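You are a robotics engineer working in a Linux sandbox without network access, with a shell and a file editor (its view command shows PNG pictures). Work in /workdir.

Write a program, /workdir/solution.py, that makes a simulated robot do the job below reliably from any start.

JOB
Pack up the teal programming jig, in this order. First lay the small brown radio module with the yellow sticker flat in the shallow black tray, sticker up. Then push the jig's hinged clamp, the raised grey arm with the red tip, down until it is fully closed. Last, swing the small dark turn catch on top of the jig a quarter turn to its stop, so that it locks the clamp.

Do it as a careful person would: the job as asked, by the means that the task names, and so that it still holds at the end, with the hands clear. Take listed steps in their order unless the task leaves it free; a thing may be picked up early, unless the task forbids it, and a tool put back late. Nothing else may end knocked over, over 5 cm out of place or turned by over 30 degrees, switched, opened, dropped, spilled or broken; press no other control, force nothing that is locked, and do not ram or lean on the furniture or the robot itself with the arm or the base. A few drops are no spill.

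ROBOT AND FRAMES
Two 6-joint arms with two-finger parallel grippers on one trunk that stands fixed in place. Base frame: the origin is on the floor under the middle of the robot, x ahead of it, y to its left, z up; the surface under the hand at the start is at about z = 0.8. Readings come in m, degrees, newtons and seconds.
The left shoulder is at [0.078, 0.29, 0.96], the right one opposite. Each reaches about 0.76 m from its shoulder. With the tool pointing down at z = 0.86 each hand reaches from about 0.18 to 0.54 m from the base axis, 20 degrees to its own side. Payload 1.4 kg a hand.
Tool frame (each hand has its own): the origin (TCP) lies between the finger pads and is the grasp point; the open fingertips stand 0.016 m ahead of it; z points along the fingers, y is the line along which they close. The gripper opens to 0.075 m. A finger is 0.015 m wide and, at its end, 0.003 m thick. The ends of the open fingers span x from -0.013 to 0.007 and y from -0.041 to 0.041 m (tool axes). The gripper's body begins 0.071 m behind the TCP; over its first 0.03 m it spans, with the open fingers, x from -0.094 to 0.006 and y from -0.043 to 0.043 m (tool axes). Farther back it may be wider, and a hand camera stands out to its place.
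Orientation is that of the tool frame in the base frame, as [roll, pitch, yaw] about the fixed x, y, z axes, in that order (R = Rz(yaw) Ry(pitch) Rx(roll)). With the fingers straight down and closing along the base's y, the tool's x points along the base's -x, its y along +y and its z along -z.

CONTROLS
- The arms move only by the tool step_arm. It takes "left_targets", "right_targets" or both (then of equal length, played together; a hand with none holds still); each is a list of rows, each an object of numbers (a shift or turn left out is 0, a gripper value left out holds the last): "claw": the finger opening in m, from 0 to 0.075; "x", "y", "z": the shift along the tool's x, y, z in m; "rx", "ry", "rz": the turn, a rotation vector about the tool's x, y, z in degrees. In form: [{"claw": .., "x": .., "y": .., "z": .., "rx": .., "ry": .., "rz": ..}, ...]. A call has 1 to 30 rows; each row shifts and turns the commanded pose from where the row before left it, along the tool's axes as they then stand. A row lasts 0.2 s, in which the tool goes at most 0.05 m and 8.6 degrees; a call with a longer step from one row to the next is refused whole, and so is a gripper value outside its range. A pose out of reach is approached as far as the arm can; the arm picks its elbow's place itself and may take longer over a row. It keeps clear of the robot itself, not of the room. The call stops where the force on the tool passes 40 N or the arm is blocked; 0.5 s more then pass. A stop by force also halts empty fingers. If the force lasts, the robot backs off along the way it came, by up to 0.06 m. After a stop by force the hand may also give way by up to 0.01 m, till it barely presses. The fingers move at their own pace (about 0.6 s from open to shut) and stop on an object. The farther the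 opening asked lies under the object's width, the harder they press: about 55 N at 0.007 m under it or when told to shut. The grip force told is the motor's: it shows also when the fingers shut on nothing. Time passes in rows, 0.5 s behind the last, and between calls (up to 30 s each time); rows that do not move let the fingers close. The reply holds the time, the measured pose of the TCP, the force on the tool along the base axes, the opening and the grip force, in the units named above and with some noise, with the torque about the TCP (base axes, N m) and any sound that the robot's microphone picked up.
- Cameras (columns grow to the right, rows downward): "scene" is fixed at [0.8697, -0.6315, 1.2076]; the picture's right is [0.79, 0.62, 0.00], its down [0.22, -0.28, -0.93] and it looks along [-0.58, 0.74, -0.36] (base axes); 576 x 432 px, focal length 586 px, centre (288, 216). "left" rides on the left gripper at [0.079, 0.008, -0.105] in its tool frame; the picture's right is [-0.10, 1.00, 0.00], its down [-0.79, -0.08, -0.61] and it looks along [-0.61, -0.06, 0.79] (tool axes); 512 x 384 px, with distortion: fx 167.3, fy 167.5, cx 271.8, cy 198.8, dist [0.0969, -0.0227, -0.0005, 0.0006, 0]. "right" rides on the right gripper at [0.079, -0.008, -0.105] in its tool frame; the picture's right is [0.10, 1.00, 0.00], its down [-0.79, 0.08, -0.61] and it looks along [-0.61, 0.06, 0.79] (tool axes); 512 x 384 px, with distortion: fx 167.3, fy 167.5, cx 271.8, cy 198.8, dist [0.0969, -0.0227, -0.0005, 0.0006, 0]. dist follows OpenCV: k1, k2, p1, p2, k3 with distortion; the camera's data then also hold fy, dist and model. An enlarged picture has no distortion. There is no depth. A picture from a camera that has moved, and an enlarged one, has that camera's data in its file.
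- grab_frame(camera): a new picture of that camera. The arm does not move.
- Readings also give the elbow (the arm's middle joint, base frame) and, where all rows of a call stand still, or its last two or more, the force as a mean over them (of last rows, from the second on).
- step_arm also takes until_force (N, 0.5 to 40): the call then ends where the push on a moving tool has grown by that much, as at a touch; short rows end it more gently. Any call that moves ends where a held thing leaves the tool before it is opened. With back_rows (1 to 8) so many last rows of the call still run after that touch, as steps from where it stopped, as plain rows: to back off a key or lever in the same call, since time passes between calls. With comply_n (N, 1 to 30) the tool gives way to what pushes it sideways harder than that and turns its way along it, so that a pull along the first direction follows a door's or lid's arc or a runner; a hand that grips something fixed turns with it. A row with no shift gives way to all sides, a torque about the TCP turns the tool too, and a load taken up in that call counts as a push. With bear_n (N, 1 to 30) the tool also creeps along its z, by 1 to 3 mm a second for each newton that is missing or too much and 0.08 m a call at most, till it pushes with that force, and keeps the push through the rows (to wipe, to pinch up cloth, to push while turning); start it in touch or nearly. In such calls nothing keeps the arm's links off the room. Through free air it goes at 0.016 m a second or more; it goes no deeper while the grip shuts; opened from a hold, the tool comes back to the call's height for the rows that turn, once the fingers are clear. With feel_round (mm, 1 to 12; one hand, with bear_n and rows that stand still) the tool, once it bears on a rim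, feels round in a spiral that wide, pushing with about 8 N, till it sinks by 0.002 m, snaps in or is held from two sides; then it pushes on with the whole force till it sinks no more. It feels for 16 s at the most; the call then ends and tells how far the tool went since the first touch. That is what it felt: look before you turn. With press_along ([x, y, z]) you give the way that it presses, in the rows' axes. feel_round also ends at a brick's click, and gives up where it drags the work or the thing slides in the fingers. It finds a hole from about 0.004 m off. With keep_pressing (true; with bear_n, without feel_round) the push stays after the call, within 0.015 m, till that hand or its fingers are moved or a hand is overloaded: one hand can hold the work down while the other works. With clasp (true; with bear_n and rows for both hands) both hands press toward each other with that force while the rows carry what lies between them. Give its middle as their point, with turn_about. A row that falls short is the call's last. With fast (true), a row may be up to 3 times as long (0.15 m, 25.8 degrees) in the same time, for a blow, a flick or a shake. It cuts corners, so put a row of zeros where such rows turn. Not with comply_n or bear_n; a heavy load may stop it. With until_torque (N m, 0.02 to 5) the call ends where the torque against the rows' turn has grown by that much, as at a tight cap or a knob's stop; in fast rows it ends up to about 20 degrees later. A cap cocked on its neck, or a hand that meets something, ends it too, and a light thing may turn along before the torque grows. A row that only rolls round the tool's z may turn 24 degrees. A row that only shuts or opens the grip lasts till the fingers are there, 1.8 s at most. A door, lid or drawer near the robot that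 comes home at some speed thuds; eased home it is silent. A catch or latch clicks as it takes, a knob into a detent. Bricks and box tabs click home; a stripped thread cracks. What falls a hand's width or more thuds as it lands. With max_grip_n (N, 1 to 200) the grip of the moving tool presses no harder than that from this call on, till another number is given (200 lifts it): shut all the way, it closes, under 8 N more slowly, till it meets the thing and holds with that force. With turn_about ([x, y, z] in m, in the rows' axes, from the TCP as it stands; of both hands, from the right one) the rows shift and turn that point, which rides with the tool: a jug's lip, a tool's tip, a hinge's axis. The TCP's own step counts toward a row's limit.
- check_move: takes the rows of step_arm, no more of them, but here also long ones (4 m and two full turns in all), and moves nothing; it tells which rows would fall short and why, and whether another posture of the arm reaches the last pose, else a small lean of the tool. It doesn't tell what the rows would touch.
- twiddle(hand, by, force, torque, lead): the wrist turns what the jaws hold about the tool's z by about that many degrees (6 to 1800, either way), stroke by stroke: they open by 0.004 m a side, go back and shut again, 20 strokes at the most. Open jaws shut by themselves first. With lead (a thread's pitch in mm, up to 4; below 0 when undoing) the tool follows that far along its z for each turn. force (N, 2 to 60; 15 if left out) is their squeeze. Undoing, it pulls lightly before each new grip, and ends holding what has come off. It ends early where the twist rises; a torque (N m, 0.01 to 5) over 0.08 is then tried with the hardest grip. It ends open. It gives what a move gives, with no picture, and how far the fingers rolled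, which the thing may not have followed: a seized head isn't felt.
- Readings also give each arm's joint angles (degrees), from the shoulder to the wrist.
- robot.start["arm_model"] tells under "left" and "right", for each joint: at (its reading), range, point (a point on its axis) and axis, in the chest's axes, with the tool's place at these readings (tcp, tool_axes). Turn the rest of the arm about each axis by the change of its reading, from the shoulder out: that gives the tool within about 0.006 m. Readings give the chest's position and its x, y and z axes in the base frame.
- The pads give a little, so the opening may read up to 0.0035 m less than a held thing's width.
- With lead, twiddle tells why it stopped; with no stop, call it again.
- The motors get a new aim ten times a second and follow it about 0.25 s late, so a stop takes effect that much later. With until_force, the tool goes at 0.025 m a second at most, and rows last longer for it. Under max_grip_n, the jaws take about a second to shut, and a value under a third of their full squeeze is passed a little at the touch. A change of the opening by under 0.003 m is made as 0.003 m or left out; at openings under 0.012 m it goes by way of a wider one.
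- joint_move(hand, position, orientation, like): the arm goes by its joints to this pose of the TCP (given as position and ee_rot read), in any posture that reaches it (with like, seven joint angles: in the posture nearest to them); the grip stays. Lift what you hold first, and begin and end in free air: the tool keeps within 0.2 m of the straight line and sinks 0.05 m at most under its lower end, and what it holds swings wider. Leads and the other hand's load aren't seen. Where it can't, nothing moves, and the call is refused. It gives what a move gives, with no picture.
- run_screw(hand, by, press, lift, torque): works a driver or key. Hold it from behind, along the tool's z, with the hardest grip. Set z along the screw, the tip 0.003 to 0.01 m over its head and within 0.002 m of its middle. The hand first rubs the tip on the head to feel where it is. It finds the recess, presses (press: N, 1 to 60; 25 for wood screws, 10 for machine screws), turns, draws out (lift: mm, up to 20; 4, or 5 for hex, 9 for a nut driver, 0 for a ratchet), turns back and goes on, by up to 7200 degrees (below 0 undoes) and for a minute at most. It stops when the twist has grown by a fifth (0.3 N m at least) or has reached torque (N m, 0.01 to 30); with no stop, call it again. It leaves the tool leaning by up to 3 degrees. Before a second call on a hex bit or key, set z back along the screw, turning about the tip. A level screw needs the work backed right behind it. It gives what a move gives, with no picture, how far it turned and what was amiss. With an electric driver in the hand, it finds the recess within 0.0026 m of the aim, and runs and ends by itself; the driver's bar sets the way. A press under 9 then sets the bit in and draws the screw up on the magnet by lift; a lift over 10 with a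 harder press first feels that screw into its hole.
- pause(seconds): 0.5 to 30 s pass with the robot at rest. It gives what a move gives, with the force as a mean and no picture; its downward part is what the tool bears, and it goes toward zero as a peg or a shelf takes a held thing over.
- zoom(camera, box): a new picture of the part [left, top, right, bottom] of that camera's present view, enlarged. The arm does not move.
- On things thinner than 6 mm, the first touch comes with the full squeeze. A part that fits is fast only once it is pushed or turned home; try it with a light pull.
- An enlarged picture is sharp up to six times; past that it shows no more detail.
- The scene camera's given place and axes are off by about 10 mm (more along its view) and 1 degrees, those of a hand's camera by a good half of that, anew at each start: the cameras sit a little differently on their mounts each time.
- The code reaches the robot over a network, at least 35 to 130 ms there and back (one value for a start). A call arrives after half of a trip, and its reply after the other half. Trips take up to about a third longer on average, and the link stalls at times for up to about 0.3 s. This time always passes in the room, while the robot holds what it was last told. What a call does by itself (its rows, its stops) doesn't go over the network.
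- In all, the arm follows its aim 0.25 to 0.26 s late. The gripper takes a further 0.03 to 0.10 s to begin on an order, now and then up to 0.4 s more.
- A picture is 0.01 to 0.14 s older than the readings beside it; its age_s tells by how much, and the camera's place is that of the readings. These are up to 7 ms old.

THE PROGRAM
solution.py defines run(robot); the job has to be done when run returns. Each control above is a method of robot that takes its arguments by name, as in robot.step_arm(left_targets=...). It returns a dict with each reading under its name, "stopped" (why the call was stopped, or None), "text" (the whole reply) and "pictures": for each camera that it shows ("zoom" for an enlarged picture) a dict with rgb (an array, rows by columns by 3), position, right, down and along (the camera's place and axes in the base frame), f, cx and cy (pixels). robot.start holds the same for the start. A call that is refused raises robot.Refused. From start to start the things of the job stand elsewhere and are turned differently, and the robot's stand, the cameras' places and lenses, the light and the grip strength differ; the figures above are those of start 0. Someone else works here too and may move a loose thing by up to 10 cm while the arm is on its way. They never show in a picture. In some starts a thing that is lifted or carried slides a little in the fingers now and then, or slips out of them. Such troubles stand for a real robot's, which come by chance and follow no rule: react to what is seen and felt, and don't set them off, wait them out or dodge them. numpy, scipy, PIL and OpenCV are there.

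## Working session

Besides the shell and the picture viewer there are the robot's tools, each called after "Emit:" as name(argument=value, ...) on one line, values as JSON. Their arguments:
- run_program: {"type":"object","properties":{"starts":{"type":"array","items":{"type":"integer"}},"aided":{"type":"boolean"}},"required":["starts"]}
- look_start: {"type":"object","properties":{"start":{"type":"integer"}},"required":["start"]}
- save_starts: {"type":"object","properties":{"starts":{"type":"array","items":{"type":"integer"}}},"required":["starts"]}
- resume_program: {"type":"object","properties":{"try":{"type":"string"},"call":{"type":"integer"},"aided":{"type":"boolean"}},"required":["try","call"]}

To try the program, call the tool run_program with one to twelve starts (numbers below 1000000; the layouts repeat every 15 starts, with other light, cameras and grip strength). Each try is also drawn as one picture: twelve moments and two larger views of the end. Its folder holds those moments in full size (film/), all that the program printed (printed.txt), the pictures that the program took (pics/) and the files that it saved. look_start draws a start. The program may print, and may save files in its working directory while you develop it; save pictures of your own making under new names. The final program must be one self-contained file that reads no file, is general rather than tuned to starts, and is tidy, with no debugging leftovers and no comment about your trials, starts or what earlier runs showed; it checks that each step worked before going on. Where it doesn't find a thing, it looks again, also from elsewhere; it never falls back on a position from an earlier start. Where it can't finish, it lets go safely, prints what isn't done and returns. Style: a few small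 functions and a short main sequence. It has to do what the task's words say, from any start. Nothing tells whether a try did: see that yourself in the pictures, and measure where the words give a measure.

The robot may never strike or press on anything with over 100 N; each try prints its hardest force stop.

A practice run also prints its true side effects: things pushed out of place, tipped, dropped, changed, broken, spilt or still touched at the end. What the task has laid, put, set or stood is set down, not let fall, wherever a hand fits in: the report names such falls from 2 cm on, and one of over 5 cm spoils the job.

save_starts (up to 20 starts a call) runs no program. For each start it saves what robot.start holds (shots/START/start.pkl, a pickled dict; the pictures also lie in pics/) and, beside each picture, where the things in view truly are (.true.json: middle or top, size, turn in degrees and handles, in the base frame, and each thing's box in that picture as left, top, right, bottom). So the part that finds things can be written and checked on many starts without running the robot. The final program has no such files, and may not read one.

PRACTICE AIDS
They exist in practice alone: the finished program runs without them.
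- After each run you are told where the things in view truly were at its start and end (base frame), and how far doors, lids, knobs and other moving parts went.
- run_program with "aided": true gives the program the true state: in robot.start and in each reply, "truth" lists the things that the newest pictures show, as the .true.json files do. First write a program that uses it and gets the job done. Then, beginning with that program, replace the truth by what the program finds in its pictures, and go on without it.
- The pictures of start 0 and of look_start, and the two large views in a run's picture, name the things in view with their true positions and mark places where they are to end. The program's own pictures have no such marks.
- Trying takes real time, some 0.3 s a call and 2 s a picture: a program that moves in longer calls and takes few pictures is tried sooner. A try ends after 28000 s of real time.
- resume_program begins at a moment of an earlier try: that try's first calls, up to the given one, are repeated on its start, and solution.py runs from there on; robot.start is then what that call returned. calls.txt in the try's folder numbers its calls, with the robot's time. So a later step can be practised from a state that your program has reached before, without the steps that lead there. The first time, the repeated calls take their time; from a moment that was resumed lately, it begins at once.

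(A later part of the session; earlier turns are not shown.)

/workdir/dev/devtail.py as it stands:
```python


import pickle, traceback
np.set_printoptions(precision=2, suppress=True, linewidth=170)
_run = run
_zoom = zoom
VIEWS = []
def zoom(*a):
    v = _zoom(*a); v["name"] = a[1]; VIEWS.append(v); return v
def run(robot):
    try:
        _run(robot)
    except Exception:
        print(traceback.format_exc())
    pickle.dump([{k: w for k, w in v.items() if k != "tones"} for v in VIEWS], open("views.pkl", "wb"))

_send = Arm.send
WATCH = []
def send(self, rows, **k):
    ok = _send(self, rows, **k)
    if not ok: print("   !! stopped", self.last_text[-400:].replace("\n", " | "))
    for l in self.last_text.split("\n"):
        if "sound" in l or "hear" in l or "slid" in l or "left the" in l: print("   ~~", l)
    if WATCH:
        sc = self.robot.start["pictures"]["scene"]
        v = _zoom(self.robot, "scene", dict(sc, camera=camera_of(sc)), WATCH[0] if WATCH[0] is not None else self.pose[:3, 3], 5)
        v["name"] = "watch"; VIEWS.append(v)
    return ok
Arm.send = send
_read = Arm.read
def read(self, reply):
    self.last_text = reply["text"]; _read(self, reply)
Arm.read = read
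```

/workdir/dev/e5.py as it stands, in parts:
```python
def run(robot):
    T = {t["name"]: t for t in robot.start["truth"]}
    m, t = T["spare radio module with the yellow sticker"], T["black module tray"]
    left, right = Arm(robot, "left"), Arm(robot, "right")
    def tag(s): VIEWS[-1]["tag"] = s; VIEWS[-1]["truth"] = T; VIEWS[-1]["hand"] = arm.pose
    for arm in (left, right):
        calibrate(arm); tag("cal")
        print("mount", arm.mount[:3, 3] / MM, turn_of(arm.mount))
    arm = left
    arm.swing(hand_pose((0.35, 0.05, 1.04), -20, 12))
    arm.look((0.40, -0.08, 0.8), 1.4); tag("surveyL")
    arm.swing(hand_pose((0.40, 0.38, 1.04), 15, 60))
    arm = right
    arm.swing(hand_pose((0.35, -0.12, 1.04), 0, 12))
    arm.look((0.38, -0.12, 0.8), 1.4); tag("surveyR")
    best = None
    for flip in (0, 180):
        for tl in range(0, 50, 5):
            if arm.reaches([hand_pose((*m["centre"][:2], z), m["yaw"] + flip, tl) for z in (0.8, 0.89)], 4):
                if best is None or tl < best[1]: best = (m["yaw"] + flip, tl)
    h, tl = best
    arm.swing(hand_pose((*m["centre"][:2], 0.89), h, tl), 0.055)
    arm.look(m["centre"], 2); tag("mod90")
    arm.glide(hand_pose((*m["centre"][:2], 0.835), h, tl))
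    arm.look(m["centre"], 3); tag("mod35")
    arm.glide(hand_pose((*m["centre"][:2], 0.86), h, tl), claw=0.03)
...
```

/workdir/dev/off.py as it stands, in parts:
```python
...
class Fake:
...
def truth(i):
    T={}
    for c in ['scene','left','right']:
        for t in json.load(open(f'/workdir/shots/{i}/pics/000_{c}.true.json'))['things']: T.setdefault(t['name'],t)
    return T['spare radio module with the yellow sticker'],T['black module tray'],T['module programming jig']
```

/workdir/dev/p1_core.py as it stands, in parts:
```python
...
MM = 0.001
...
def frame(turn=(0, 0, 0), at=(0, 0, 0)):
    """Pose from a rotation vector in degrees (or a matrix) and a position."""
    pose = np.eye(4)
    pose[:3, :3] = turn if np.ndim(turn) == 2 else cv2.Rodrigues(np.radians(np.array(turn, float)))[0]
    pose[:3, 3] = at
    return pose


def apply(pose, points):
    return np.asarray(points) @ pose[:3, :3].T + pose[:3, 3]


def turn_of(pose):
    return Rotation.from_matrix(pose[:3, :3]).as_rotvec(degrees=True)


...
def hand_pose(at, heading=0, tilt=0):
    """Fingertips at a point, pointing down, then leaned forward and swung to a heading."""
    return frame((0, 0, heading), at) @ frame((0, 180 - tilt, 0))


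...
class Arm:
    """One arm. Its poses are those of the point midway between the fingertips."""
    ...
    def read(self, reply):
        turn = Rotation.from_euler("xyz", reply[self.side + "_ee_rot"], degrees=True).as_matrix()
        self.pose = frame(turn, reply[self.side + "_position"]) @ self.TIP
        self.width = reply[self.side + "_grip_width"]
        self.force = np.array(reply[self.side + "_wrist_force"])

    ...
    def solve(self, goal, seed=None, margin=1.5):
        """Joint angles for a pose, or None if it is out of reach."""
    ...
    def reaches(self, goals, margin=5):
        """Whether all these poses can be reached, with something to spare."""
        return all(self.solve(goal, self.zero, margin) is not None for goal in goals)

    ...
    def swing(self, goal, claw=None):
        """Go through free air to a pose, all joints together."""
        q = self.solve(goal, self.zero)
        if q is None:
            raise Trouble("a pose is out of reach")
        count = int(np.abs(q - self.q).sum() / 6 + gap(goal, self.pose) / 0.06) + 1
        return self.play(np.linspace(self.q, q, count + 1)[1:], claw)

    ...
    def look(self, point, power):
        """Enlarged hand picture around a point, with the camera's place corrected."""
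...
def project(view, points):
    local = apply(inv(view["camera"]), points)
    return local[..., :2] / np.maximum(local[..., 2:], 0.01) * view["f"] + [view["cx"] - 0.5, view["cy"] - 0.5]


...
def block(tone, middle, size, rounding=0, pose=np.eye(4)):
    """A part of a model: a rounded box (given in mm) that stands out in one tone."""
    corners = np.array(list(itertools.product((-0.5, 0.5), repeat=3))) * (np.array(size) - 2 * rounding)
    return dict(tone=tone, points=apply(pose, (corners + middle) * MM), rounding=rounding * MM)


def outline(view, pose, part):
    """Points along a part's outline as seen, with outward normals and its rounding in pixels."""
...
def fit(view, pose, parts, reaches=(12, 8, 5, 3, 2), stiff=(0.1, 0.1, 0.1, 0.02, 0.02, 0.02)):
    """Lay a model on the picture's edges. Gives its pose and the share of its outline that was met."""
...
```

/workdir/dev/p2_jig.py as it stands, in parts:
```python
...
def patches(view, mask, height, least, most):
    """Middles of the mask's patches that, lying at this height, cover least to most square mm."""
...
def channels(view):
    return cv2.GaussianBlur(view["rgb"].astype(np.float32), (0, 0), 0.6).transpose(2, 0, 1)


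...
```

```bash
cd /workdir/dev; cat > t4.py <<'E'
exec(open('p1_core.py').read()); from off import *
r=Fake(0); a=Arm(r,'right')
for (x,y) in [(0.30,-0.12),(0.35,-0.12),(0.35,-0.05),(0.40,-0.12),(0.35,-0.25),(0.42,-0.05)]:
    for h in (0,25):
        print((x,y),h,{z:min([t for t in range(-20,70,5) if a.reaches([hand_pose((x,y,z),h,t)],4)],default=None) for z in (0.92,0.96,0.98,1.0,1.04,1.08)})
print(a.solve(hand_pose((0.40,-0.38,1.04),-15,60)))
E
python3 t4.py
```

```text
(0.3, -0.12) 0 {0.92: -15, 0.96: -5, 0.98: 0, 1.0: 5, 1.04: 15, 1.08: 25}
(0.3, -0.12) 25 {0.92: -10, 0.96: -5, 0.98: 0, 1.0: 5, 1.04: 15, 1.08: 20}
(0.35, -0.12) 0 {0.92: -10, 0.96: 0, 0.98: 5, 1.0: 5, 1.04: 15, 1.08: 25}
(0.35, -0.12) 25 {0.92: -5, 0.96: 0, 0.98: 5, 1.0: 5, 1.04: 15, 1.08: 25}
(0.35, -0.05) 0 {0.92: -5, 0.96: 5, 0.98: 5, 1.0: 10, 1.04: 20, 1.08: 30}
(0.35, -0.05) 25 {0.92: 0, 0.96: 5, 0.98: 5, 1.0: 10, 1.04: 20, 1.08: 25}
(0.4, -0.12) 0 {0.92: -5, 0.96: 5, 0.98: 10, 1.0: 10, 1.04: 20, 1.08: 25}
(0.4, -0.12) 25 {0.92: 0, 0.96: 5, 0.98: 5, 1.0: 10, 1.04: 20, 1.08: 25}
(0.35, -0.25) 0 {0.92: -15, 0.96: -5, 0.98: 0, 1.0: 5, 1.04: 15, 1.08: 20}
(0.35, -0.25) 25 {0.92: -15, 0.96: -5, 0.98: 0, 1.0: 5, 1.04: 15, 1.08: 20}
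(0.42, -0.05) 0 {0.92: 5, 0.96: 10, 0.98: 15, 1.0: 20, 1.04: 25, 1.08: 35}
(0.42, -0.05) 25 {0.92: 5, 0.96: 10, 0.98: 15, 1.0: 15, 1.04: 25, 1.08: 30}
[-12.15 -27.64 128.58  19.09  92.47   1.42]
```

```bash
cd /workdir/dev; python3 - <<'E'
s=open('e5.py').read()
s=s.replace('''    arm.swing(hand_pose((0.35, 0.05, 1.04), -20, 12))
    arm.look((0.40, -0.08, 0.8), 1.4); tag("surveyL")
''','')
s=s.replace('''    arm.swing(hand_pose((0.35, -0.12, 1.04), 0, 12))
    arm.look((0.38, -0.12, 0.8), 1.4); tag("surveyR")
''','''    arm.swing(hand_pose((0.30, -0.15, 1.0), 0, 8))
    arm.look((0.33, -0.15, 0.8), 1.4); tag("survey1")
    arm.swing(hand_pose((0.39, -0.06, 1.0), 0, 16))
    arm.look((0.42, -0.06, 0.8), 1.4); tag("survey2")
''')
open('e5.py','w').write(s)
E
cat > dry.py <<'E'
# dry run of solution.py's motions with a kinematic stand-in
import sys,json,glob; from off import *
src=open('/workdir/solution.py').read(); G={'__name__':'x'}; exec(src,G)
from scipy.spatial.transform import Rotation
class R(Fake):
    def __init__(s,i):
        super().__init__(i); s.st=dict(s.start); s.st['stopped']=None; s.st['text']=''
        s.start['truth']=list(truth(i))
    def step_arm(s,**k):
        for h in ('left','right'):
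            for r in k.get(h+'_targets',[]):
                P=G['frame'](Rotation.from_euler('xyz',s.st[h+'_ee_rot'],degrees=True).as_matrix(),s.st[h+'_position'])
                t=[r.get(a,0) for a in ('rx','ry','rz')]; d=[r.get(a,0) for a in 'xyz']
                assert np.linalg.norm(t)<8.6 and np.linalg.norm(d)<0.05,(t,d)
                P=P@G['frame'](t,d); s.st[h+'_position']=P[:3,3]; s.st[h+'_ee_rot']=Rotation.from_matrix(P[:3,:3]).as_euler('xyz',degrees=True)
        return s.st
    def zoom(s,camera,box): return {'pictures':{'zoom':s.start['pictures'][camera]}}
G['calibrate']=lambda arm:(arm.swing(G['hand_pose']((0.42,0.27*arm.sign,1.04),10*arm.sign,70)),arm.look((0.5,0,0.8),2))
for i in map(int,sys.argv[1:]):
    G['_run'](R(i))
E
cat p1_core.py p2_jig.py e5.py devtail.py > ../solution.py; python3 dry.py 0 2 4 5 6 7 9 11 12 14 | grep -v mount
```

```text
Traceback (most recent call last):
  File "/workdir/dev/dry.py", line 20, in <module>
    G['_run'](R(i))
    ~~~~~~~~~^^^^^^
  File "<string>", line 506, in run
TypeError: cannot unpack non-iterable NoneType object
```

```bash
cd /workdir/dev; sed -i 's/range(0, 50, 5)/range(0, 65, 5)/' e5.py; cat p1_core.py p2_jig.py e5.py devtail.py > ../solution.py; python3 dry.py 0 2 4 5 6 7 9 11 12 14 | grep -v mount; echo ok
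```

```text
ok
```

Emit:
run_program(starts=[2,4,6,7,9,12,14], aided=true)

```text
start 2: the program ran to its end; ended at 56 s after 24 calls; force stops 0; side effects: none; picture: runs/010_start2/film.png
truly, at the start (base frame, m): spare radio module with the yellow sticker middle [0.27, 0.006, 0.805], turned 72.0 degrees; black module tray middle [0.423, -0.27, 0.804], turned 6.0 degrees; jig clamp middle [0.646, 0.024, 0.881], turned to 105.0 degrees (shut 0.0, open 105.0); jig turn catch middle [0.593, 0.052, 0.852], turned to 90.0 degrees (shut 0.0, open 90.0); START key middle [0.554, -0.058, 0.83], slid to -0.0 (shut 0.0, open 0.002); module programming jig middle [0.59, -0.01, 0.823], turned -90.0 degrees; tester contact arm middle [0.549, -0.356, 0.834], turned to -40.0 degrees (shut -40.0, open 0.0)
truly, at the end (base frame, m): spare radio module with the yellow sticker middle [0.27, 0.006, 0.805], turned 72.0 degrees; black module tray middle [0.423, -0.27, 0.804], turned 6.0 degrees; jig clamp middle [0.646, 0.024, 0.881], turned to 105.0 degrees (shut 0.0, open 105.0); jig turn catch middle [0.593, 0.052, 0.852], turned to 90.0 degrees (shut 0.0, open 90.0); tester contact arm middle [0.549, -0.356, 0.834], turned to -40.0 degrees (shut -40.0, open 0.0); coin cell tester middle [0.54, -0.38, 0.811], turned -90.0 degrees; memory stick middle [0.647, -0.346, 0.804], turned -11.0 degrees; START key middle [0.554, -0.058, 0.83], slid to -0.0 (shut 0.0, open 0.002); coin cell marked A middle [0.515, -0.5, 0.802], turned 30.0 degrees; spare radio module with the orange sticker middle [0.317, -0.5, 0.805], turned -90.0 degrees; coin cell marked B middle [0.503, -0.536, 0.802], turned 30.0 degrees; METER key middle [0.728, -0.283, 0.84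], slid to -0.0 (shut 0.0, open 0.002); LOG key middle [0.728, -0.249, 0.84], slid to -0.0 (shut 0.0, open 0.002); FLASH key middle [0.728, -0.317, 0.84], slid to -0.0 (shut 0.0, open 0.002); PING key middle [0.728, -0.215, 0.84], slid to -0.0 (shut 0.0, open 0.002); module programming jig middle [0.59, -0.01, 0.823], turned -90.0 degrees
truly, parts that move: jig clamp turns from 0 (shut) to 105 (open) degrees: 105 at the start, 105 to 105 on the way, 105 at the end; jig turn catch turns from 0 (shut) to 90 (open) degrees: 90 at the start, 90 to 90 on the way, 90 at the end; START key slides from 0 (shut) to 2 (open) mm: -0 at the start, -0 to -0 on the way, -0 at the end; tester contact arm turns from -40 (shut) to 0 (open) degrees: -40 at the start, -40 to -40 on the way, -40 at the end; PING key slides from 0 (shut) to 2 (open) mm: -0 at the start, -0 to -0 on the way, -0 at the end; LOG key slides from 0 (shut) to 2 (open) mm: -0 at the start, -0 to -0 on the way, -0 at the end; METER key slides from 0 (shut) to 2 (open) mm: -0 at the start, -0 to -0 on the way, -0 at the end; FLASH key slides from 0 (shut) to 2 (open) mm: -0 at the start, -0 to -0 on the way, -0 at the end
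mount [ 9.16 -4.42 -7.27] [ 0.17  0.15 -0.06]
mount [-8.14  4.91 11.97] [ 0.12  0.06 -0.16]

start 4: the program ran to its end; ended at 52 s after 23 calls; force stops 0; side effects: none; picture: runs/010_start4/film.png
truly, at the start (base frame, m): spare radio module with the yellow sticker middle [0.426, 0.072, 0.805], turned 9.0 degrees; black module tray middle [0.397, -0.091, 0.804], turned -111.0 degrees; jig clamp middle [0.646, 0.074, 0.881], turned to 105.0 degrees (shut 0.0, open 105.0); jig turn catch middle [0.593, 0.102, 0.852], turned to 90.0 degrees (shut 0.0, open 90.0); spare radio module with the orange sticker middle [0.39, -0.274, 0.805], turned -90.0 degrees; START key middle [0.554, -0.008, 0.83], slid to -0.0 (shut 0.0, open 0.002); spare radio module with the blue sticker middle [0.39, -0.374, 0.805], turned -90.0 degrees; module programming jig middle [0.59, 0.04, 0.823], turned -90.0 degrees; tester contact arm middle [0.549, -0.306, 0.834], turned to -40.0 degrees (shut -40.0, open 0.0); coin cell tester middle [0.54, -0.33, 0.811], turned -90.0 degrees
truly, at the end (base frame, m): spare radio module with the yellow sticker middle [0.342, 0.128, 0.805], turned 27.0 degrees; black module tray middle [0.397, -0.091, 0.804], turned -111.0 degrees; jig clamp middle [0.646, 0.074, 0.881], turned to 105.0 degrees (shut 0.0, open 105.0); jig turn catch middle [0.593, 0.102, 0.852], turned to 90.0 degrees (shut 0.0, open 90.0); START key middle [0.554, -0.008, 0.83], slid to -0.0 (shut 0.0, open 0.002); spare radio module with the orange sticker middle [0.39, -0.274, 0.805], turned -90.0 degrees; module programming jig middle [0.59, 0.04, 0.823], turned -90.0 degrees; tester contact arm middle [0.549, -0.306, 0.834], turned to -40.0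 degrees (shut -40.0, open 0.0); coin cell tester middle [0.54, -0.33, 0.811], turned -90.0 degrees; spare radio module with the blue sticker middle [0.39, -0.374, 0.805], turned -90.0 degrees; memory stick middle [0.647, -0.296, 0.804], turned -11.0 degrees; PING key middle [0.728, -0.165, 0.84], slid to -0.0 (shut 0.0, open 0.002); LOG key middle [0.728, -0.199, 0.84], slid to -0.0 (shut 0.0, open 0.002); jig USB lead middle [0.735, -0.021, 0.807]; METER key middle [0.728, -0.233, 0.84], slid to -0.0 (shut 0.0, open 0.002); grey jig plug middle [0.76, -0.119, 0.82], turned 180.0 degrees
truly, parts that move: jig clamp turns from 0 (shut) to 105 (open) degrees: 105 at the start, 105 to 105 on the way, 105 at the end; jig turn catch turns from 0 (shut) to 90 (open) degrees: 90 at the start, 90 to 90 on the way, 90 at the end; START key slides from 0 (shut) to 2 (open) mm: -0 at the start, -0 to -0 on the way, -0 at the end; tester contact arm turns from -40 (shut) to 0 (open) degrees: -40 at the start, -40 to -40 on the way, -40 at the end; LOG key slides from 0 (shut) to 2 (open) mm: -0 at the start, -0 to -0 on the way, -0 at the end; PING key slides from 0 (shut) to 2 (open) mm: -0 at the start, -0 to -0 on the way, -0 at the end; METER key slides from 0 (shut) to 2 (open) mm: -0 at the start, -0 to -0 on the way, -0 at the end; FLASH key slides from 0 (shut) to 2 (open) mm: -0 at the start, -0 to -0 on the way, -0 at the end
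mount [0.51 1.05 2.7 ] [-0.52 -0.11  0.37]
mount [ 1.12  2.86 -7.93] [-0.5  -0.14  0.31]

start 6: the program ran to its end; ended at 66 s after 28 calls; force stops 0; side effects: none; picture: runs/010_start6/film.png
truly, at the start (base frame, m): spare radio module with the yellow sticker middle [0.488, 0.055, 0.805], turned 5.0 degrees; black module tray middle [0.485, -0.167, 0.804], turned -88.0 degrees; jig clamp middle [0.696, 0.074, 0.881], turned to 105.0 degrees (shut 0.0, open 105.0); jig turn catch middle [0.643, 0.102, 0.852], turned to 90.0 degrees (shut 0.0, open 90.0); START key middle [0.604, -0.008, 0.83], slid to -0.0 (shut 0.0, open 0.002); module programming jig middle [0.64, 0.04, 0.823], turned -90.0 degrees; spare radio module with the orange sticker middle [0.362, -0.45, 0.805], turned -90.0 degrees
truly, at the end (base frame, m): spare radio module with the yellow sticker middle [0.488, 0.055, 0.805], turned 5.0 degrees; black module tray middle [0.485, -0.167, 0.804], turned -88.0 degrees; jig clamp middle [0.696, 0.074, 0.881], turned to 105.0 degrees (shut 0.0, open 105.0); jig turn catch middle [0.643, 0.102, 0.852], turned to 90.0 degrees (shut 0.0, open 90.0); tester contact arm middle [0.599, -0.306, 0.834], turned to -40.0 degrees (shut -40.0, open 0.0); START key middle [0.604, -0.008, 0.83], slid to -0.0 (shut 0.0, open 0.002); coin cell tester middle [0.59, -0.33, 0.811], turned -90.0 degrees; module programming jig middle [0.64, 0.04, 0.823], turned -90.0 degrees; memory stick middle [0.697, -0.296, 0.804], turned -11.0 degrees; PING key middle [0.778, -0.165, 0.84], slid to -0.0 (shut 0.0, open 0.002); LOG key middle [0.778, -0.199, 0.84], slid to -0.0 (shut 0.0, open 0.002); METER key middle [0.778, -0.233, 0.84],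 slid to -0.0 (shut 0.0, open 0.002); coin cell marked A middle [0.565, -0.45, 0.802], turned 30.0 degrees; FLASH key middle [0.778, -0.267, 0.84], slid to -0.0 (shut 0.0, open 0.002); SAVE key middle [0.778, -0.301, 0.84], slid to -0.0 (shut 0.0, open 0.002); console power switch middle [0.812, -0.158, 0.84], turned to 12.0 degrees (shut -12.0, open 12.0)
truly, parts that move: jig clamp turns from 0 (shut) to 105 (open) degrees: 105 at the start, 105 to 105 on the way, 105 at the end; jig turn catch turns from 0 (shut) to 90 (open) degrees: 90 at the start, 90 to 90 on the way, 90 at the end; START key slides from 0 (shut) to 2 (open) mm: -0 at the start, -0 to -0 on the way, -0 at the end; tester contact arm turns from -40 (shut) to 0 (open) degrees: -40 at the start, -40 to -40 on the way, -40 at the end; PING key slides from 0 (shut) to 2 (open) mm: -0 at the start, -0 to -0 on the way, -0 at the end; LOG key slides from 0 (shut) to 2 (open) mm: -0 at the start, -0 to -0 on the way, -0 at the end; METER key slides from 0 (shut) to 2 (open) mm: -0 at the start, -0 to -0 on the way, -0 at the end; FLASH key slides from 0 (shut) to 2 (open) mm: -0 at the start, -0 to -0 on the way, -0 at the end
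mount [-4.88  0.18  3.23] [ 0.33 -0.29 -0.18]
mount [1.49 4.72 1.31] [-0.13  0.21 -0.05]

start 7: the program ran to its end; ended at 54 s after 22 calls; force stops 0; side effects: none; picture: runs/010_start7/film.png
truly, at the start (base frame, m): spare radio module with the yellow sticker middle [0.418, 0.015, 0.805], turned -128.0 degrees; black module tray middle [0.399, -0.236, 0.804], turned 60.0 degrees; jig clamp middle [0.646, 0.074, 0.881], turned to 105.0 degrees (shut 0.0, open 105.0); jig turn catch middle [0.593, 0.102, 0.852], turned to 90.0 degrees (shut 0.0, open 90.0); START key middle [0.554, -0.008, 0.83], slid to -0.0 (shut 0.0, open 0.002); tester contact arm middle [0.549, -0.306, 0.834], turned to -40.0 degrees (shut -40.0, open 0.0); module programming jig middle [0.59, 0.04, 0.823], turned -90.0 degrees; coin cell tester middle [0.54, -0.33, 0.811], turned -90.0 degrees; spare radio module with the orange sticker middle [0.458, -0.45, 0.805], turned -90.0 degrees; coin cell marked A middle [0.515, -0.45, 0.802], turned 30.0 degrees; memory stick middle [0.647, -0.296, 0.804], turned -11.0 degrees; coin cell marked B middle [0.503, -0.486, 0.802], turned 30.0 degrees
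truly, at the end (base frame, m): spare radio module with the yellow sticker middle [0.399, 0.097, 0.805], turned -129.0 degrees; black module tray middle [0.399, -0.236, 0.804], turned 60.0 degrees; jig clamp middle [0.646, 0.074, 0.881], turned to 105.0 degrees (shut 0.0, open 105.0); jig turn catch middle [0.593, 0.102, 0.852], turned to 90.0 degrees (shut 0.0, open 90.0); tester contact arm middle [0.549, -0.306, 0.834], turned to -40.0 degrees (shut -40.0, open 0.0); coin cell tester middle [0.54, -0.33, 0.811], turned -90.0 degrees; spare radio module with the orange sticker middle [0.458, -0.45, 0.805], turned -90.0 degrees; coin cell marked A middle [0.515, -0.45, 0.802], turned 30.0 degrees; memory stick middle [0.647, -0.296, 0.804], turned -11.0 degrees; coin cell marked B middle [0.503, -0.486, 0.802], turned 30.0 degrees; coin cell marked C middle [0.515, -0.522, 0.802], turned 30.0 degrees; bronze pocket drive middle [0.62, -0.46, 0.804], turned -78.0 degrees; spare radio module with the blue sticker middle [0.458, -0.55, 0.805], turned -90.0 degrees; METER key middle [0.728, -0.233, 0.84], slid to -0.0 (shut 0.0, open 0.002); FLASH key middle [0.728, -0.267, 0.84], slid to -0.0 (shut 0.0, open 0.002); LOG key middle [0.728, -0.199, 0.84], slid to -0.0 (shut 0.0, open 0.002)
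truly, parts that move: jig clamp turns from 0 (shut) to 105 (open) degrees: 105 at the start, 105 to 105 on the way, 105 at the end; jig turn catch turns from 0 (shut) to 90 (open) degrees: 90 at the start, 90 to 90 on the way, 90 at the end; START key slides from 0 (shut) to 2 (open) mm: -0 at the start, -0 to -0 on the way, -0 at the end; tester contact arm turns from -40 (shut) to 0 (open) degrees: -40 at the start, -40 to -40 on the way, -40 at the end; METER key slides from 0 (shut) to 2 (open) mm: -0 at the start, -0 to -0 on the way, -0 at the end; LOG key slides from 0 (shut) to 2 (open) mm: -0 at the start, -0 to -0 on the way, -0 at the end; FLASH key slides from 0 (shut) to 2 (open) mm: -0 at the start, -0 to -0 on the way, -0 at the end; PING key slides from 0 (shut) to 2 (open) mm: -0 at the start, -0 to -0 on the way, -0 at the end
mount [ 0.42 -4.52 11.14] [ 0.25 -0.01 -0.24]
mount [-3.7   0.77  2.46] [-0.35 -0.27  0.24]

start 9: the program ran to its end; ended at 50 s after 22 calls; force stops 0; side effects: none; picture: runs/010_start9/film.png
truly, at the start (base frame, m): spare radio module with the yellow sticker middle [0.48, -0.142, 0.805], turned 20.0 degrees; black module tray middle [0.422, -0.343, 0.804], turned -160.0 degrees; jig clamp middle [0.696, 0.024, 0.881], turned to 105.0 degrees (shut 0.0, open 105.0); jig turn catch middle [0.643, 0.052, 0.852], turned to 90.0 degrees (shut 0.0, open 90.0); tester contact arm middle [0.599, -0.356, 0.834], turned to -40.0 degrees (shut -40.0, open 0.0); coin cell tester middle [0.59, -0.38, 0.811], turned -90.0 degrees; START key middle [0.604, -0.058, 0.83], slid to -0.0 (shut 0.0, open 0.002); spare radio module with the orange sticker middle [0.44, -0.531, 0.805], turned -90.0 degrees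; coin cell marked A middle [0.565, -0.5, 0.802], turned 30.0 degrees; module programming jig middle [0.64, -0.01, 0.823], turned -90.0 degrees; coin cell marked B middle [0.553, -0.536, 0.802], turned 30.0 degrees; memory stick middle [0.697, -0.346, 0.804], turned -11.0 degrees
truly, at the end (base frame, m): spare radio module with the yellow sticker middle [0.48, -0.142, 0.805], turned 20.0 degrees; black module tray middle [0.422, -0.343, 0.804], turned -160.0 degrees; jig clamp middle [0.696, 0.024, 0.881], turned to 105.0 degrees (shut 0.0, open 105.0); jig turn catch middle [0.643, 0.052, 0.852], turned to 90.0 degrees (shut 0.0, open 90.0); tester contact arm middle [0.599, -0.356, 0.834], turned to -40.0 degrees (shut -40.0, open 0.0); coin cell tester middle [0.59, -0.38, 0.811], turned -90.0 degrees; spare radio module with the orange sticker middle [0.44, -0.531, 0.805], turned -90.0 degrees; coin cell marked A middle [0.565, -0.5, 0.802], turned 30.0 degrees; coin cell marked B middle [0.553, -0.536, 0.802], turned 30.0 degrees; coin cell marked C middle [0.565, -0.572, 0.802], turned 30.0 degrees; memory stick middle [0.697, -0.346, 0.804], turned -11.0 degrees; spare radio module with the blue sticker middle [0.44, -0.631, 0.805], turned -90.0 degrees; bronze pocket drive middle [0.67, -0.51, 0.804], turned -78.0 degrees; START key middle [0.604, -0.058, 0.83], slid to -0.0 (shut 0.0, open 0.002); SAVE key middle [0.778, -0.351, 0.84], slid to -0.0 (shut 0.0, open 0.002); FLASH key middle [0.778, -0.317, 0.84], slid to -0.0 (shut 0.0, open 0.002)
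truly, parts that move: jig clamp turns from 0 (shut) to 105 (open) degrees: 105 at the start, 105 to 105 on the way, 105 at the end; jig turn catch turns from 0 (shut) to 90 (open) degrees: 90 at the start, 90 to 90 on the way, 90 at the end; tester contact arm turns from -40 (shut) to 0 (open) degrees: -40 at the start, -40 to -40 on the way, -40 at the end; START key slides from 0 (shut) to 2 (open) mm: -0 at the start, -0 to -0 on the way, -0 at the end; LOG key slides from 0 (shut) to 2 (open) mm: -0 at the start, -0 to -0 on the way, -0 at the end; METER key slides from 0 (shut) to 2 (open) mm: -0 at the start, -0 to -0 on the way, -0 at the end; PING key slides from 0 (shut) to 2 (open) mm: -0 at the start, -0 to -0 on the way, -0 at the end; FLASH key slides from 0 (shut) to 2 (open) mm: -0 at the start, -0 to -0 on the way, -0 at the end
mount [8.62 4.97 4.33] [-0.07 -0.03 -0.04]
mount [-6.04 -2.32 -5.61] [-0.15 -0.03  0.08]

start 12: the program ran to its end; ended at 59 s after 23 calls; force stops 0; side effects: none; picture: runs/010_start12/film.png
truly, at the start (base frame, m): spare radio module with the yellow sticker middle [0.359, 0.11, 0.805], turned 81.0 degrees; black module tray middle [0.277, -0.109, 0.804], turned -166.0 degrees; jig clamp middle [0.646, 0.074, 0.881], turned to 105.0 degrees (shut 0.0, open 105.0); jig turn catch middle [0.593, 0.102, 0.852], turned to 90.0 degrees (shut 0.0, open 90.0); START key middle [0.554, -0.008, 0.83], slid to -0.0 (shut 0.0, open 0.002); module programming jig middle [0.59, 0.04, 0.823], turned -90.0 degrees; tester contact arm middle [0.549, -0.306, 0.834], turned to -40.0 degrees (shut -40.0, open 0.0); coin cell tester middle [0.54, -0.33, 0.811], turned -90.0 degrees; spare radio module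 with the orange sticker middle [0.293, -0.45, 0.805], turned -90.0 degrees
truly, at the end (base frame, m): spare radio module with the yellow sticker middle [0.359, 0.11, 0.805], turned 81.0 degrees; black module tray middle [0.277, -0.109, 0.804], turned -166.0 degrees; jig clamp middle [0.646, 0.074, 0.881], turned to 105.0 degrees (shut 0.0, open 105.0); jig turn catch middle [0.593, 0.102, 0.852], turned to 90.0 degrees (shut 0.0, open 90.0); START key middle [0.554, -0.008, 0.83], slid to -0.0 (shut 0.0, open 0.002); tester contact arm middle [0.549, -0.306, 0.834], turned to -40.0 degrees (shut -40.0, open 0.0); coin cell tester middle [0.54, -0.33, 0.811], turned -90.0 degrees; module programming jig middle [0.59, 0.04, 0.823], turned -90.0 degrees; memory stick middle [0.647, -0.296, 0.804], turned -11.0 degrees
truly, parts that move: jig clamp turns from 0 (shut) to 105 (open) degrees: 105 at the start, 105 to 105 on the way, 105 at the end; jig turn catch turns from 0 (shut) to 90 (open) degrees: 90 at the start, 90 to 90 on the way, 90 at the end; START key slides from 0 (shut) to 2 (open) mm: -0 at the start, -0 to -0 on the way, -0 at the end; tester contact arm turns from -40 (shut) to 0 (open) degrees: -40 at the start, -40 to -40 on the way, -40 at the end; PING key slides from 0 (shut) to 2 (open) mm: -0 at the start, -0 to -0 on the way, -0 at the end; LOG key slides from 0 (shut) to 2 (open) mm: -0 at the start, -0 to -0 on the way, -0 at the end; FLASH key slides from 0 (shut) to 2 (open) mm: -0 at the start, -0 to -0 on the way, -0 at the end; SAVE key slides from 0 (shut) to 2 (open) mm: -0 at the start, -0 to -0 on the way, -0 at the end
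mount [ 5.57  0.52 -3.81] [-0.18 -0.12  0.09]
mount [ 8.09 -0.8  -4.28] [-0.11  0.07  0.17]

start 14: the program ran to its end; ended at 54 s after 22 calls; force stops 0; side effects: none; picture: runs/010_start14/film.png
truly, at the start (base frame, m): spare radio module with the yellow sticker middle [0.317, 0.082, 0.805], turned -51.0 degrees; black module tray middle [0.44, -0.135, 0.804], turned -117.0 degrees; jig clamp middle [0.646, 0.074, 0.881], turned to 105.0 degrees (shut 0.0, open 105.0); jig turn catch middle [0.593, 0.102, 0.852], turned to 90.0 degrees (shut 0.0, open 90.0); START key middle [0.554, -0.008, 0.83], slid to -0.0 (shut 0.0, open 0.002); module programming jig middle [0.59, 0.04, 0.823], turned -90.0 degrees; tester contact arm middle [0.549, -0.306, 0.834], turned to -40.0 degrees (shut -40.0, open 0.0); coin cell tester middle [0.54, -0.33, 0.811], turned -90.0 degrees; spare radio module with the orange sticker middle [0.282, -0.45, 0.805], turned -90.0 degrees
truly, at the end (base frame, m): spare radio module with the yellow sticker middle [0.317, 0.082, 0.805], turned -51.0 degrees; black module tray middle [0.44, -0.135, 0.804], turned -117.0 degrees; jig clamp middle [0.646, 0.074, 0.881], turned to 105.0 degrees (shut 0.0, open 105.0); jig turn catch middle [0.593, 0.102, 0.852], turned to 90.0 degrees (shut 0.0, open 90.0); START key middle [0.554, -0.008, 0.83], slid to -0.0 (shut 0.0, open 0.002); tester contact arm middle [0.549, -0.306, 0.834], turned to -40.0 degrees (shut -40.0, open 0.0); coin cell tester middle [0.54, -0.33, 0.811], turned -90.0 degrees; module programming jig middle [0.59, 0.04, 0.823], turned -90.0 degrees; memory stick middle [0.647, -0.296, 0.804], turned -11.0 degrees; PING key middle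 [0.728, -0.165, 0.84], slid to -0.0 (shut 0.0, open 0.002); LOG key middle [0.728, -0.199, 0.84], slid to -0.0 (shut 0.0, open 0.002); METER key middle [0.728, -0.233, 0.84], slid to -0.0 (shut 0.0, open 0.002); FLASH key middle [0.728, -0.267, 0.84], slid to -0.0 (shut 0.0, open 0.002); console power switch middle [0.762, -0.158, 0.84], turned to 12.0 degrees (shut -12.0, open 12.0); jig USB lead middle [0.735, -0.021, 0.807]; SAVE key middle [0.728, -0.301, 0.84], slid to -0.0 (shut 0.0, open 0.002)
truly, parts that move: jig clamp turns from 0 (shut) to 105 (open) degrees: 105 at the start, 105 to 105 on the way, 105 at the end; jig turn catch turns from 0 (shut) to 90 (open) degrees: 90 at the start, 90 to 90 on the way, 90 at the end; START key slides from 0 (shut) to 2 (open) mm: -0 at the start, -0 to -0 on the way, -0 at the end; tester contact arm turns from -40 (shut) to 0 (open) degrees: -40 at the start, -40 to -40 on the way, -40 at the end; PING key slides from 0 (shut) to 2 (open) mm: -0 at the start, -0 to -0 on the way, -0 at the end; LOG key slides from 0 (shut) to 2 (open) mm: -0 at the start, -0 to -0 on the way, -0 at the end; METER key slides from 0 (shut) to 2 (open) mm: -0 at the start, -0 to -0 on the way, -0 at the end; FLASH key slides from 0 (shut) to 2 (open) mm: -0 at the start, -0 to -0 on the way, -0 at the end
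mount [1.27 0.85 5.13] [ 0.03 -0.06  0.09]
mount [ 2.9  -5.29  0.88] [-0.16 -0.03  0.13]
```

```bash
cd /workdir/dev; cat > vt.py <<'E'
import sys,pickle,cv2,numpy as np,glob
pat,tags,cols,scale=sys.argv[1],sys.argv[2].split(','),int(sys.argv[3]),float(sys.argv[4])
w,h=int(512*scale),int(384*scale); ims=[]
for d in sorted(glob.glob(f'/workdir/runs/{pat}')):
    for v in pickle.load(open(d+'/views.pkl','rb')):
        if v.get('tag') in tags:
            im=cv2.resize((255*(v['rgb']/255.)**.8).astype('u1'),(w,h),interpolation=cv2.INTER_AREA); cv2.putText(im,d.split('start')[-1]+' '+v['tag'],(3,14),0,.5,(255,255,0)); ims.append(im)
while len(ims)%cols: ims.append(ims[0]*0)
cv2.imwrite('/tmp/a.png',np.vstack([np.hstack(ims[k:k+cols]) for k in range(0,len(ims),cols)])[...,::-1])
E
python3 vt.py '010_*' survey1,survey2,mod90,mod35,tray35,tray90 6 0.6
```

```text
(no output)
```

View /tmp/a.png

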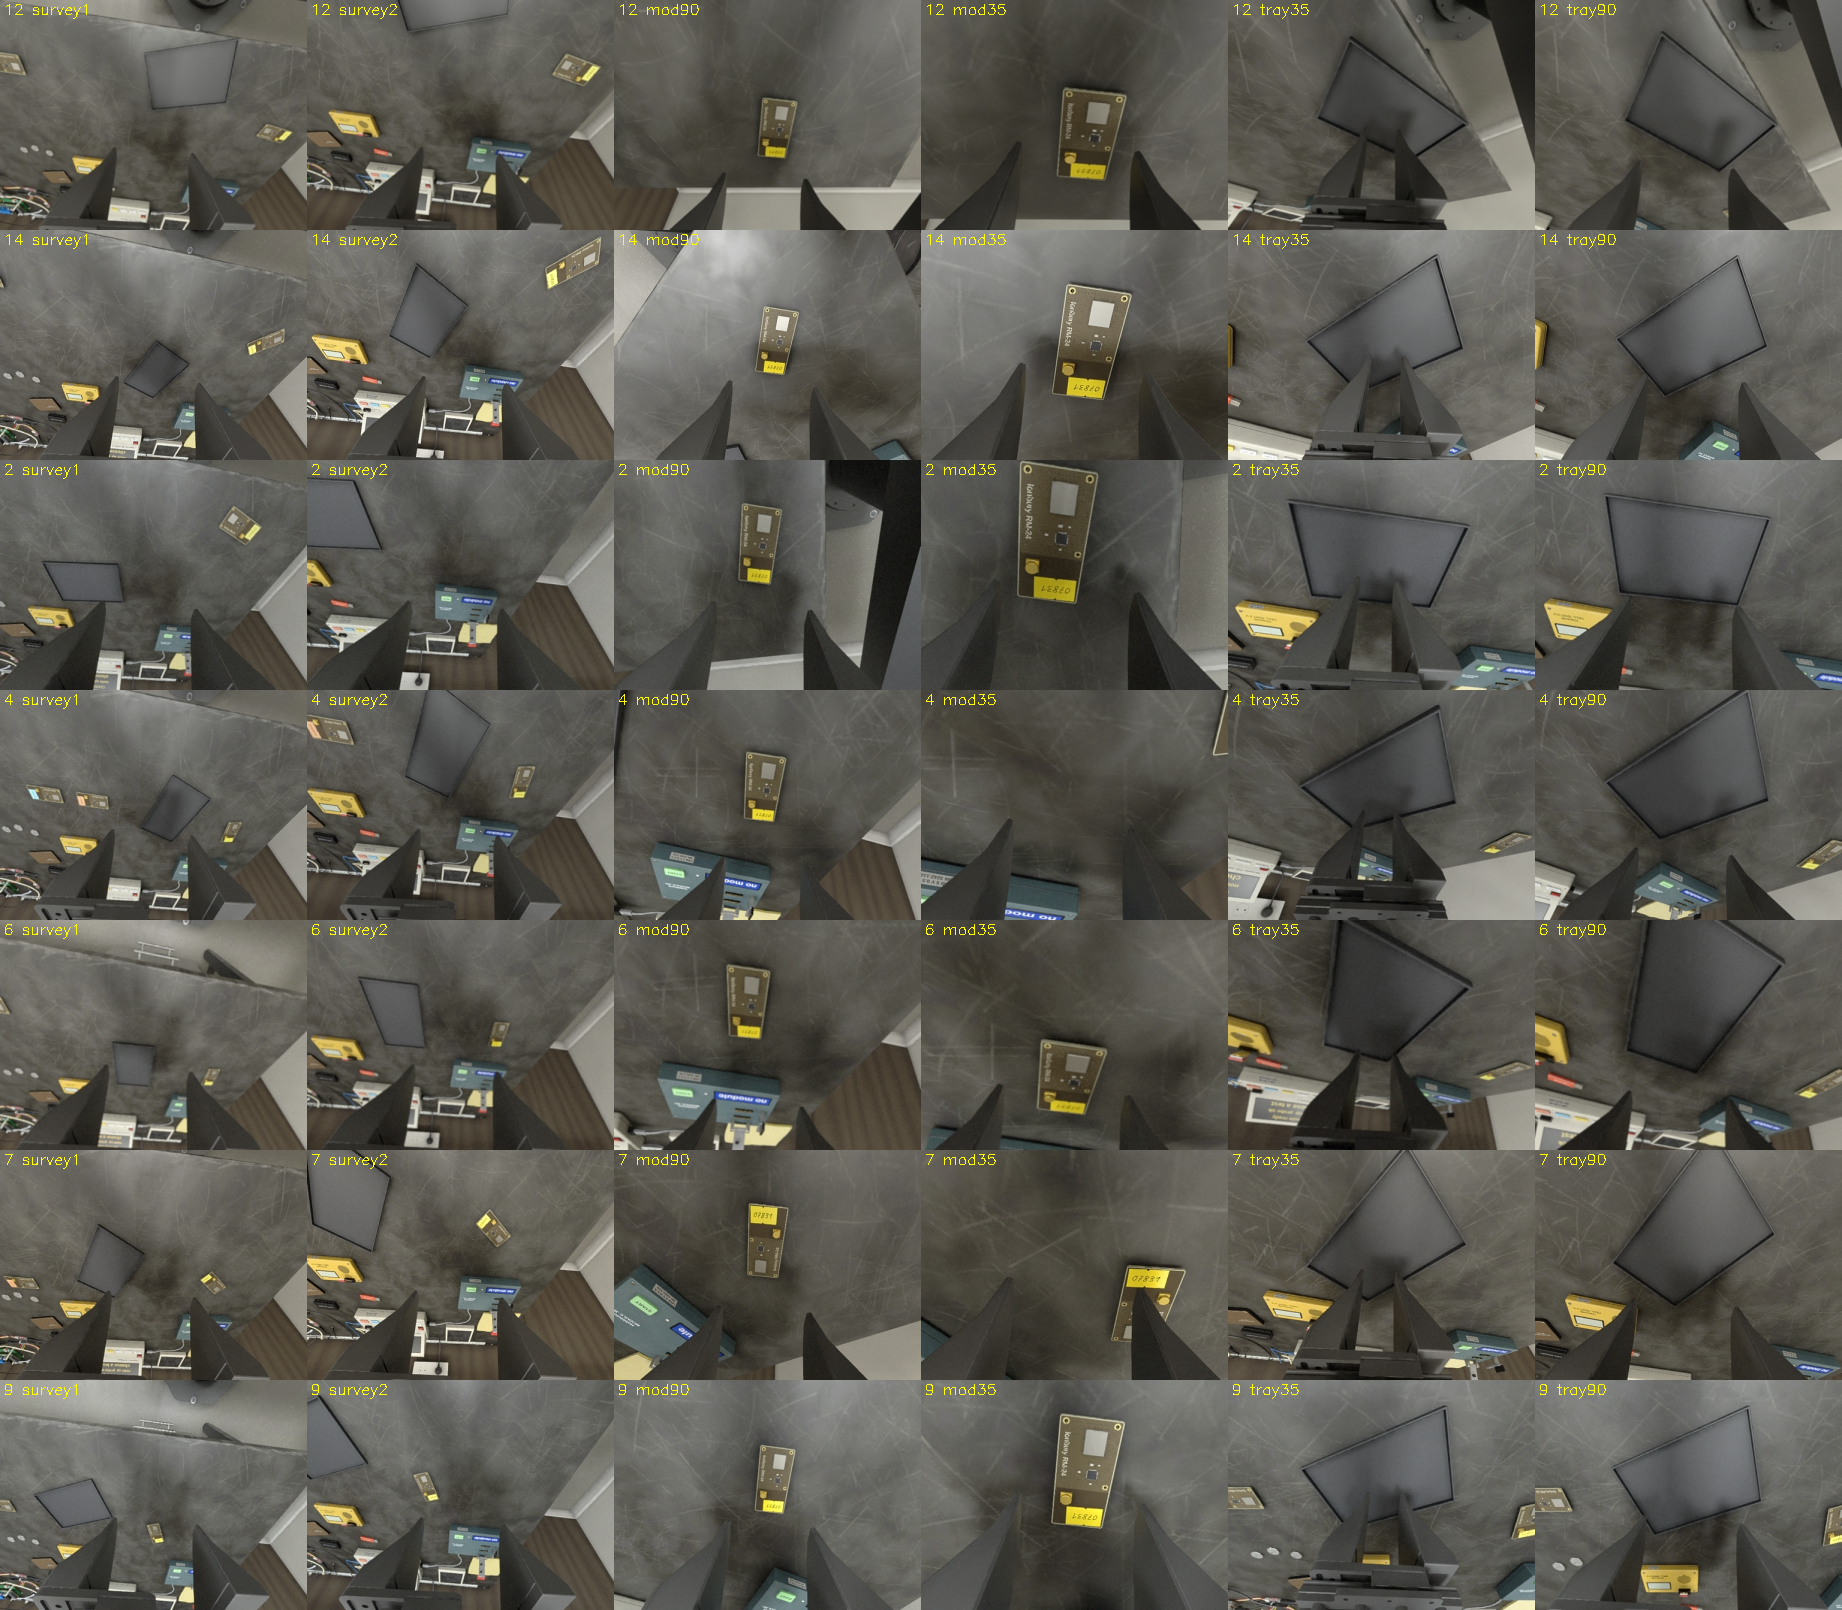

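```bash
cd /workdir/dev; cat > ld.py <<'E'
exec(open('p1_core.py').read()); exec(open('p2_jig.py').read())
import pickle,glob,time
np.set_printoptions(precision=2, suppress=True, linewidth=170)
def views(pat,tags=None):
    for d in sorted(glob.glob(f'/workdir/runs/{pat}')):
        for i,v in enumerate(pickle.load(open(d+'/views.pkl','rb'))):
            if tags is None or v.get('tag') in tags:
                v['id']=d.split('/')[-1].replace('start','')+' '+str(v.get('tag',i)); yield v
def draw(v,pose,parts,im=None,col=(255,0,255)):
    im=v['rgb'].copy() if im is None else im
    for p in parts:
        pts,n,r=outline(v,pose,p); px=project(v,apply(pose,pts))+r[:,None]*n
        for q in px: cv2.circle(im,tuple((q*16).astype(int).tolist()),10,col,-1,cv2.LINE_AA,4)
    return im
def save(ims,cols,scale=1):
    ims=[cv2.resize(i,None,fx=scale,fy=scale,interpolation=cv2.INTER_AREA) for i in ims]
    while len(ims)%cols: ims.append(ims[0]*0)
    cv2.imwrite('/tmp/a.png',np.vstack([np.hstack(ims[k:k+cols]) for k in range(0,len(ims),cols)])[...,::-1])
def flat(v,pose,z,hx,hy,pitch):
    xs,ys=np.arange(-hx,hx,pitch),np.arange(hy,-hy,-pitch)
    P=np.stack(np.meshgrid(xs,ys,[z]),-1)[:,:,0]*MM
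    return cv2.remap(v['rgb'],project(v,apply(pose,P)).astype('f4'),None,cv2.INTER_CUBIC)
E
cat > t5.py <<'E'
exec(open('ld.py').read())
ims=[]
for v in views('010_*',['mod35']):
    if v['id'][4] in '47': continue
    m=v['truth']['spare radio module with the yellow sticker']
    r,g,b=channels(v)
    s=patches(v,(g>0.84*r)&(g-b>0.35*r)&(g>110),0.805,150,700)
    pose=frame((0,0,m['yaw']),s[0])@frame(at=(-0.025,-0.004,-0.005))
    parts=[block('yellow',(0,0,4.2),(66,31,1.6))]
    pose,sh=fit(v,pose,parts,(20,12,8,5,3),(1,1,.1,.02,.02,.02))
    parts=[block('light',(0,0,4.2),(66,31,1.6))]
    pose,sh=fit(v,pose,parts,(3,2),(1,1,.1,.02,.02,.02))
    print(v['id'],len(s),pose[:3,3]*1000-np.array(m['centre'])*1000+[0,0,5],turn_of(frame((0,0,-m['yaw']))@pose),sh)
    im=flat(v,pose,5,40,22,0.1)
    for x in range(0,800,50): cv2.line(im,(x,0),(x,10 if x%100 else 25),(255,255,255))
    for y in range(20,440,50): cv2.line(im,(0,y),(10 if (y-20)%100 else 25,y),(255,255,255))
    ims.append(im)
save(ims[:4],2)
E
python3 t5.py
```

```text
010_12 mod35 1 [-6.46  9.37  7.41] [ 0.34 -1.02 -0.12] 0.9387755102040817
010_14 mod35 1 [-1.13  3.87  5.97] [ 0.24  4.3  -3.02] 0.918918918918919
010_2 mod35 1 [  2.29 -17.38   3.91] [-0.1   6.27 -2.19] 0.9849624060150376
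010_6 mod35 1 [33.18  6.98  3.91] [ 0.96 -3.35 -3.03] 0.7160493827160493
010_9 mod35 1 [-1.72  1.49  1.6 ] [ 0.62  2.37 -0.77] 0.8990825688073395
```

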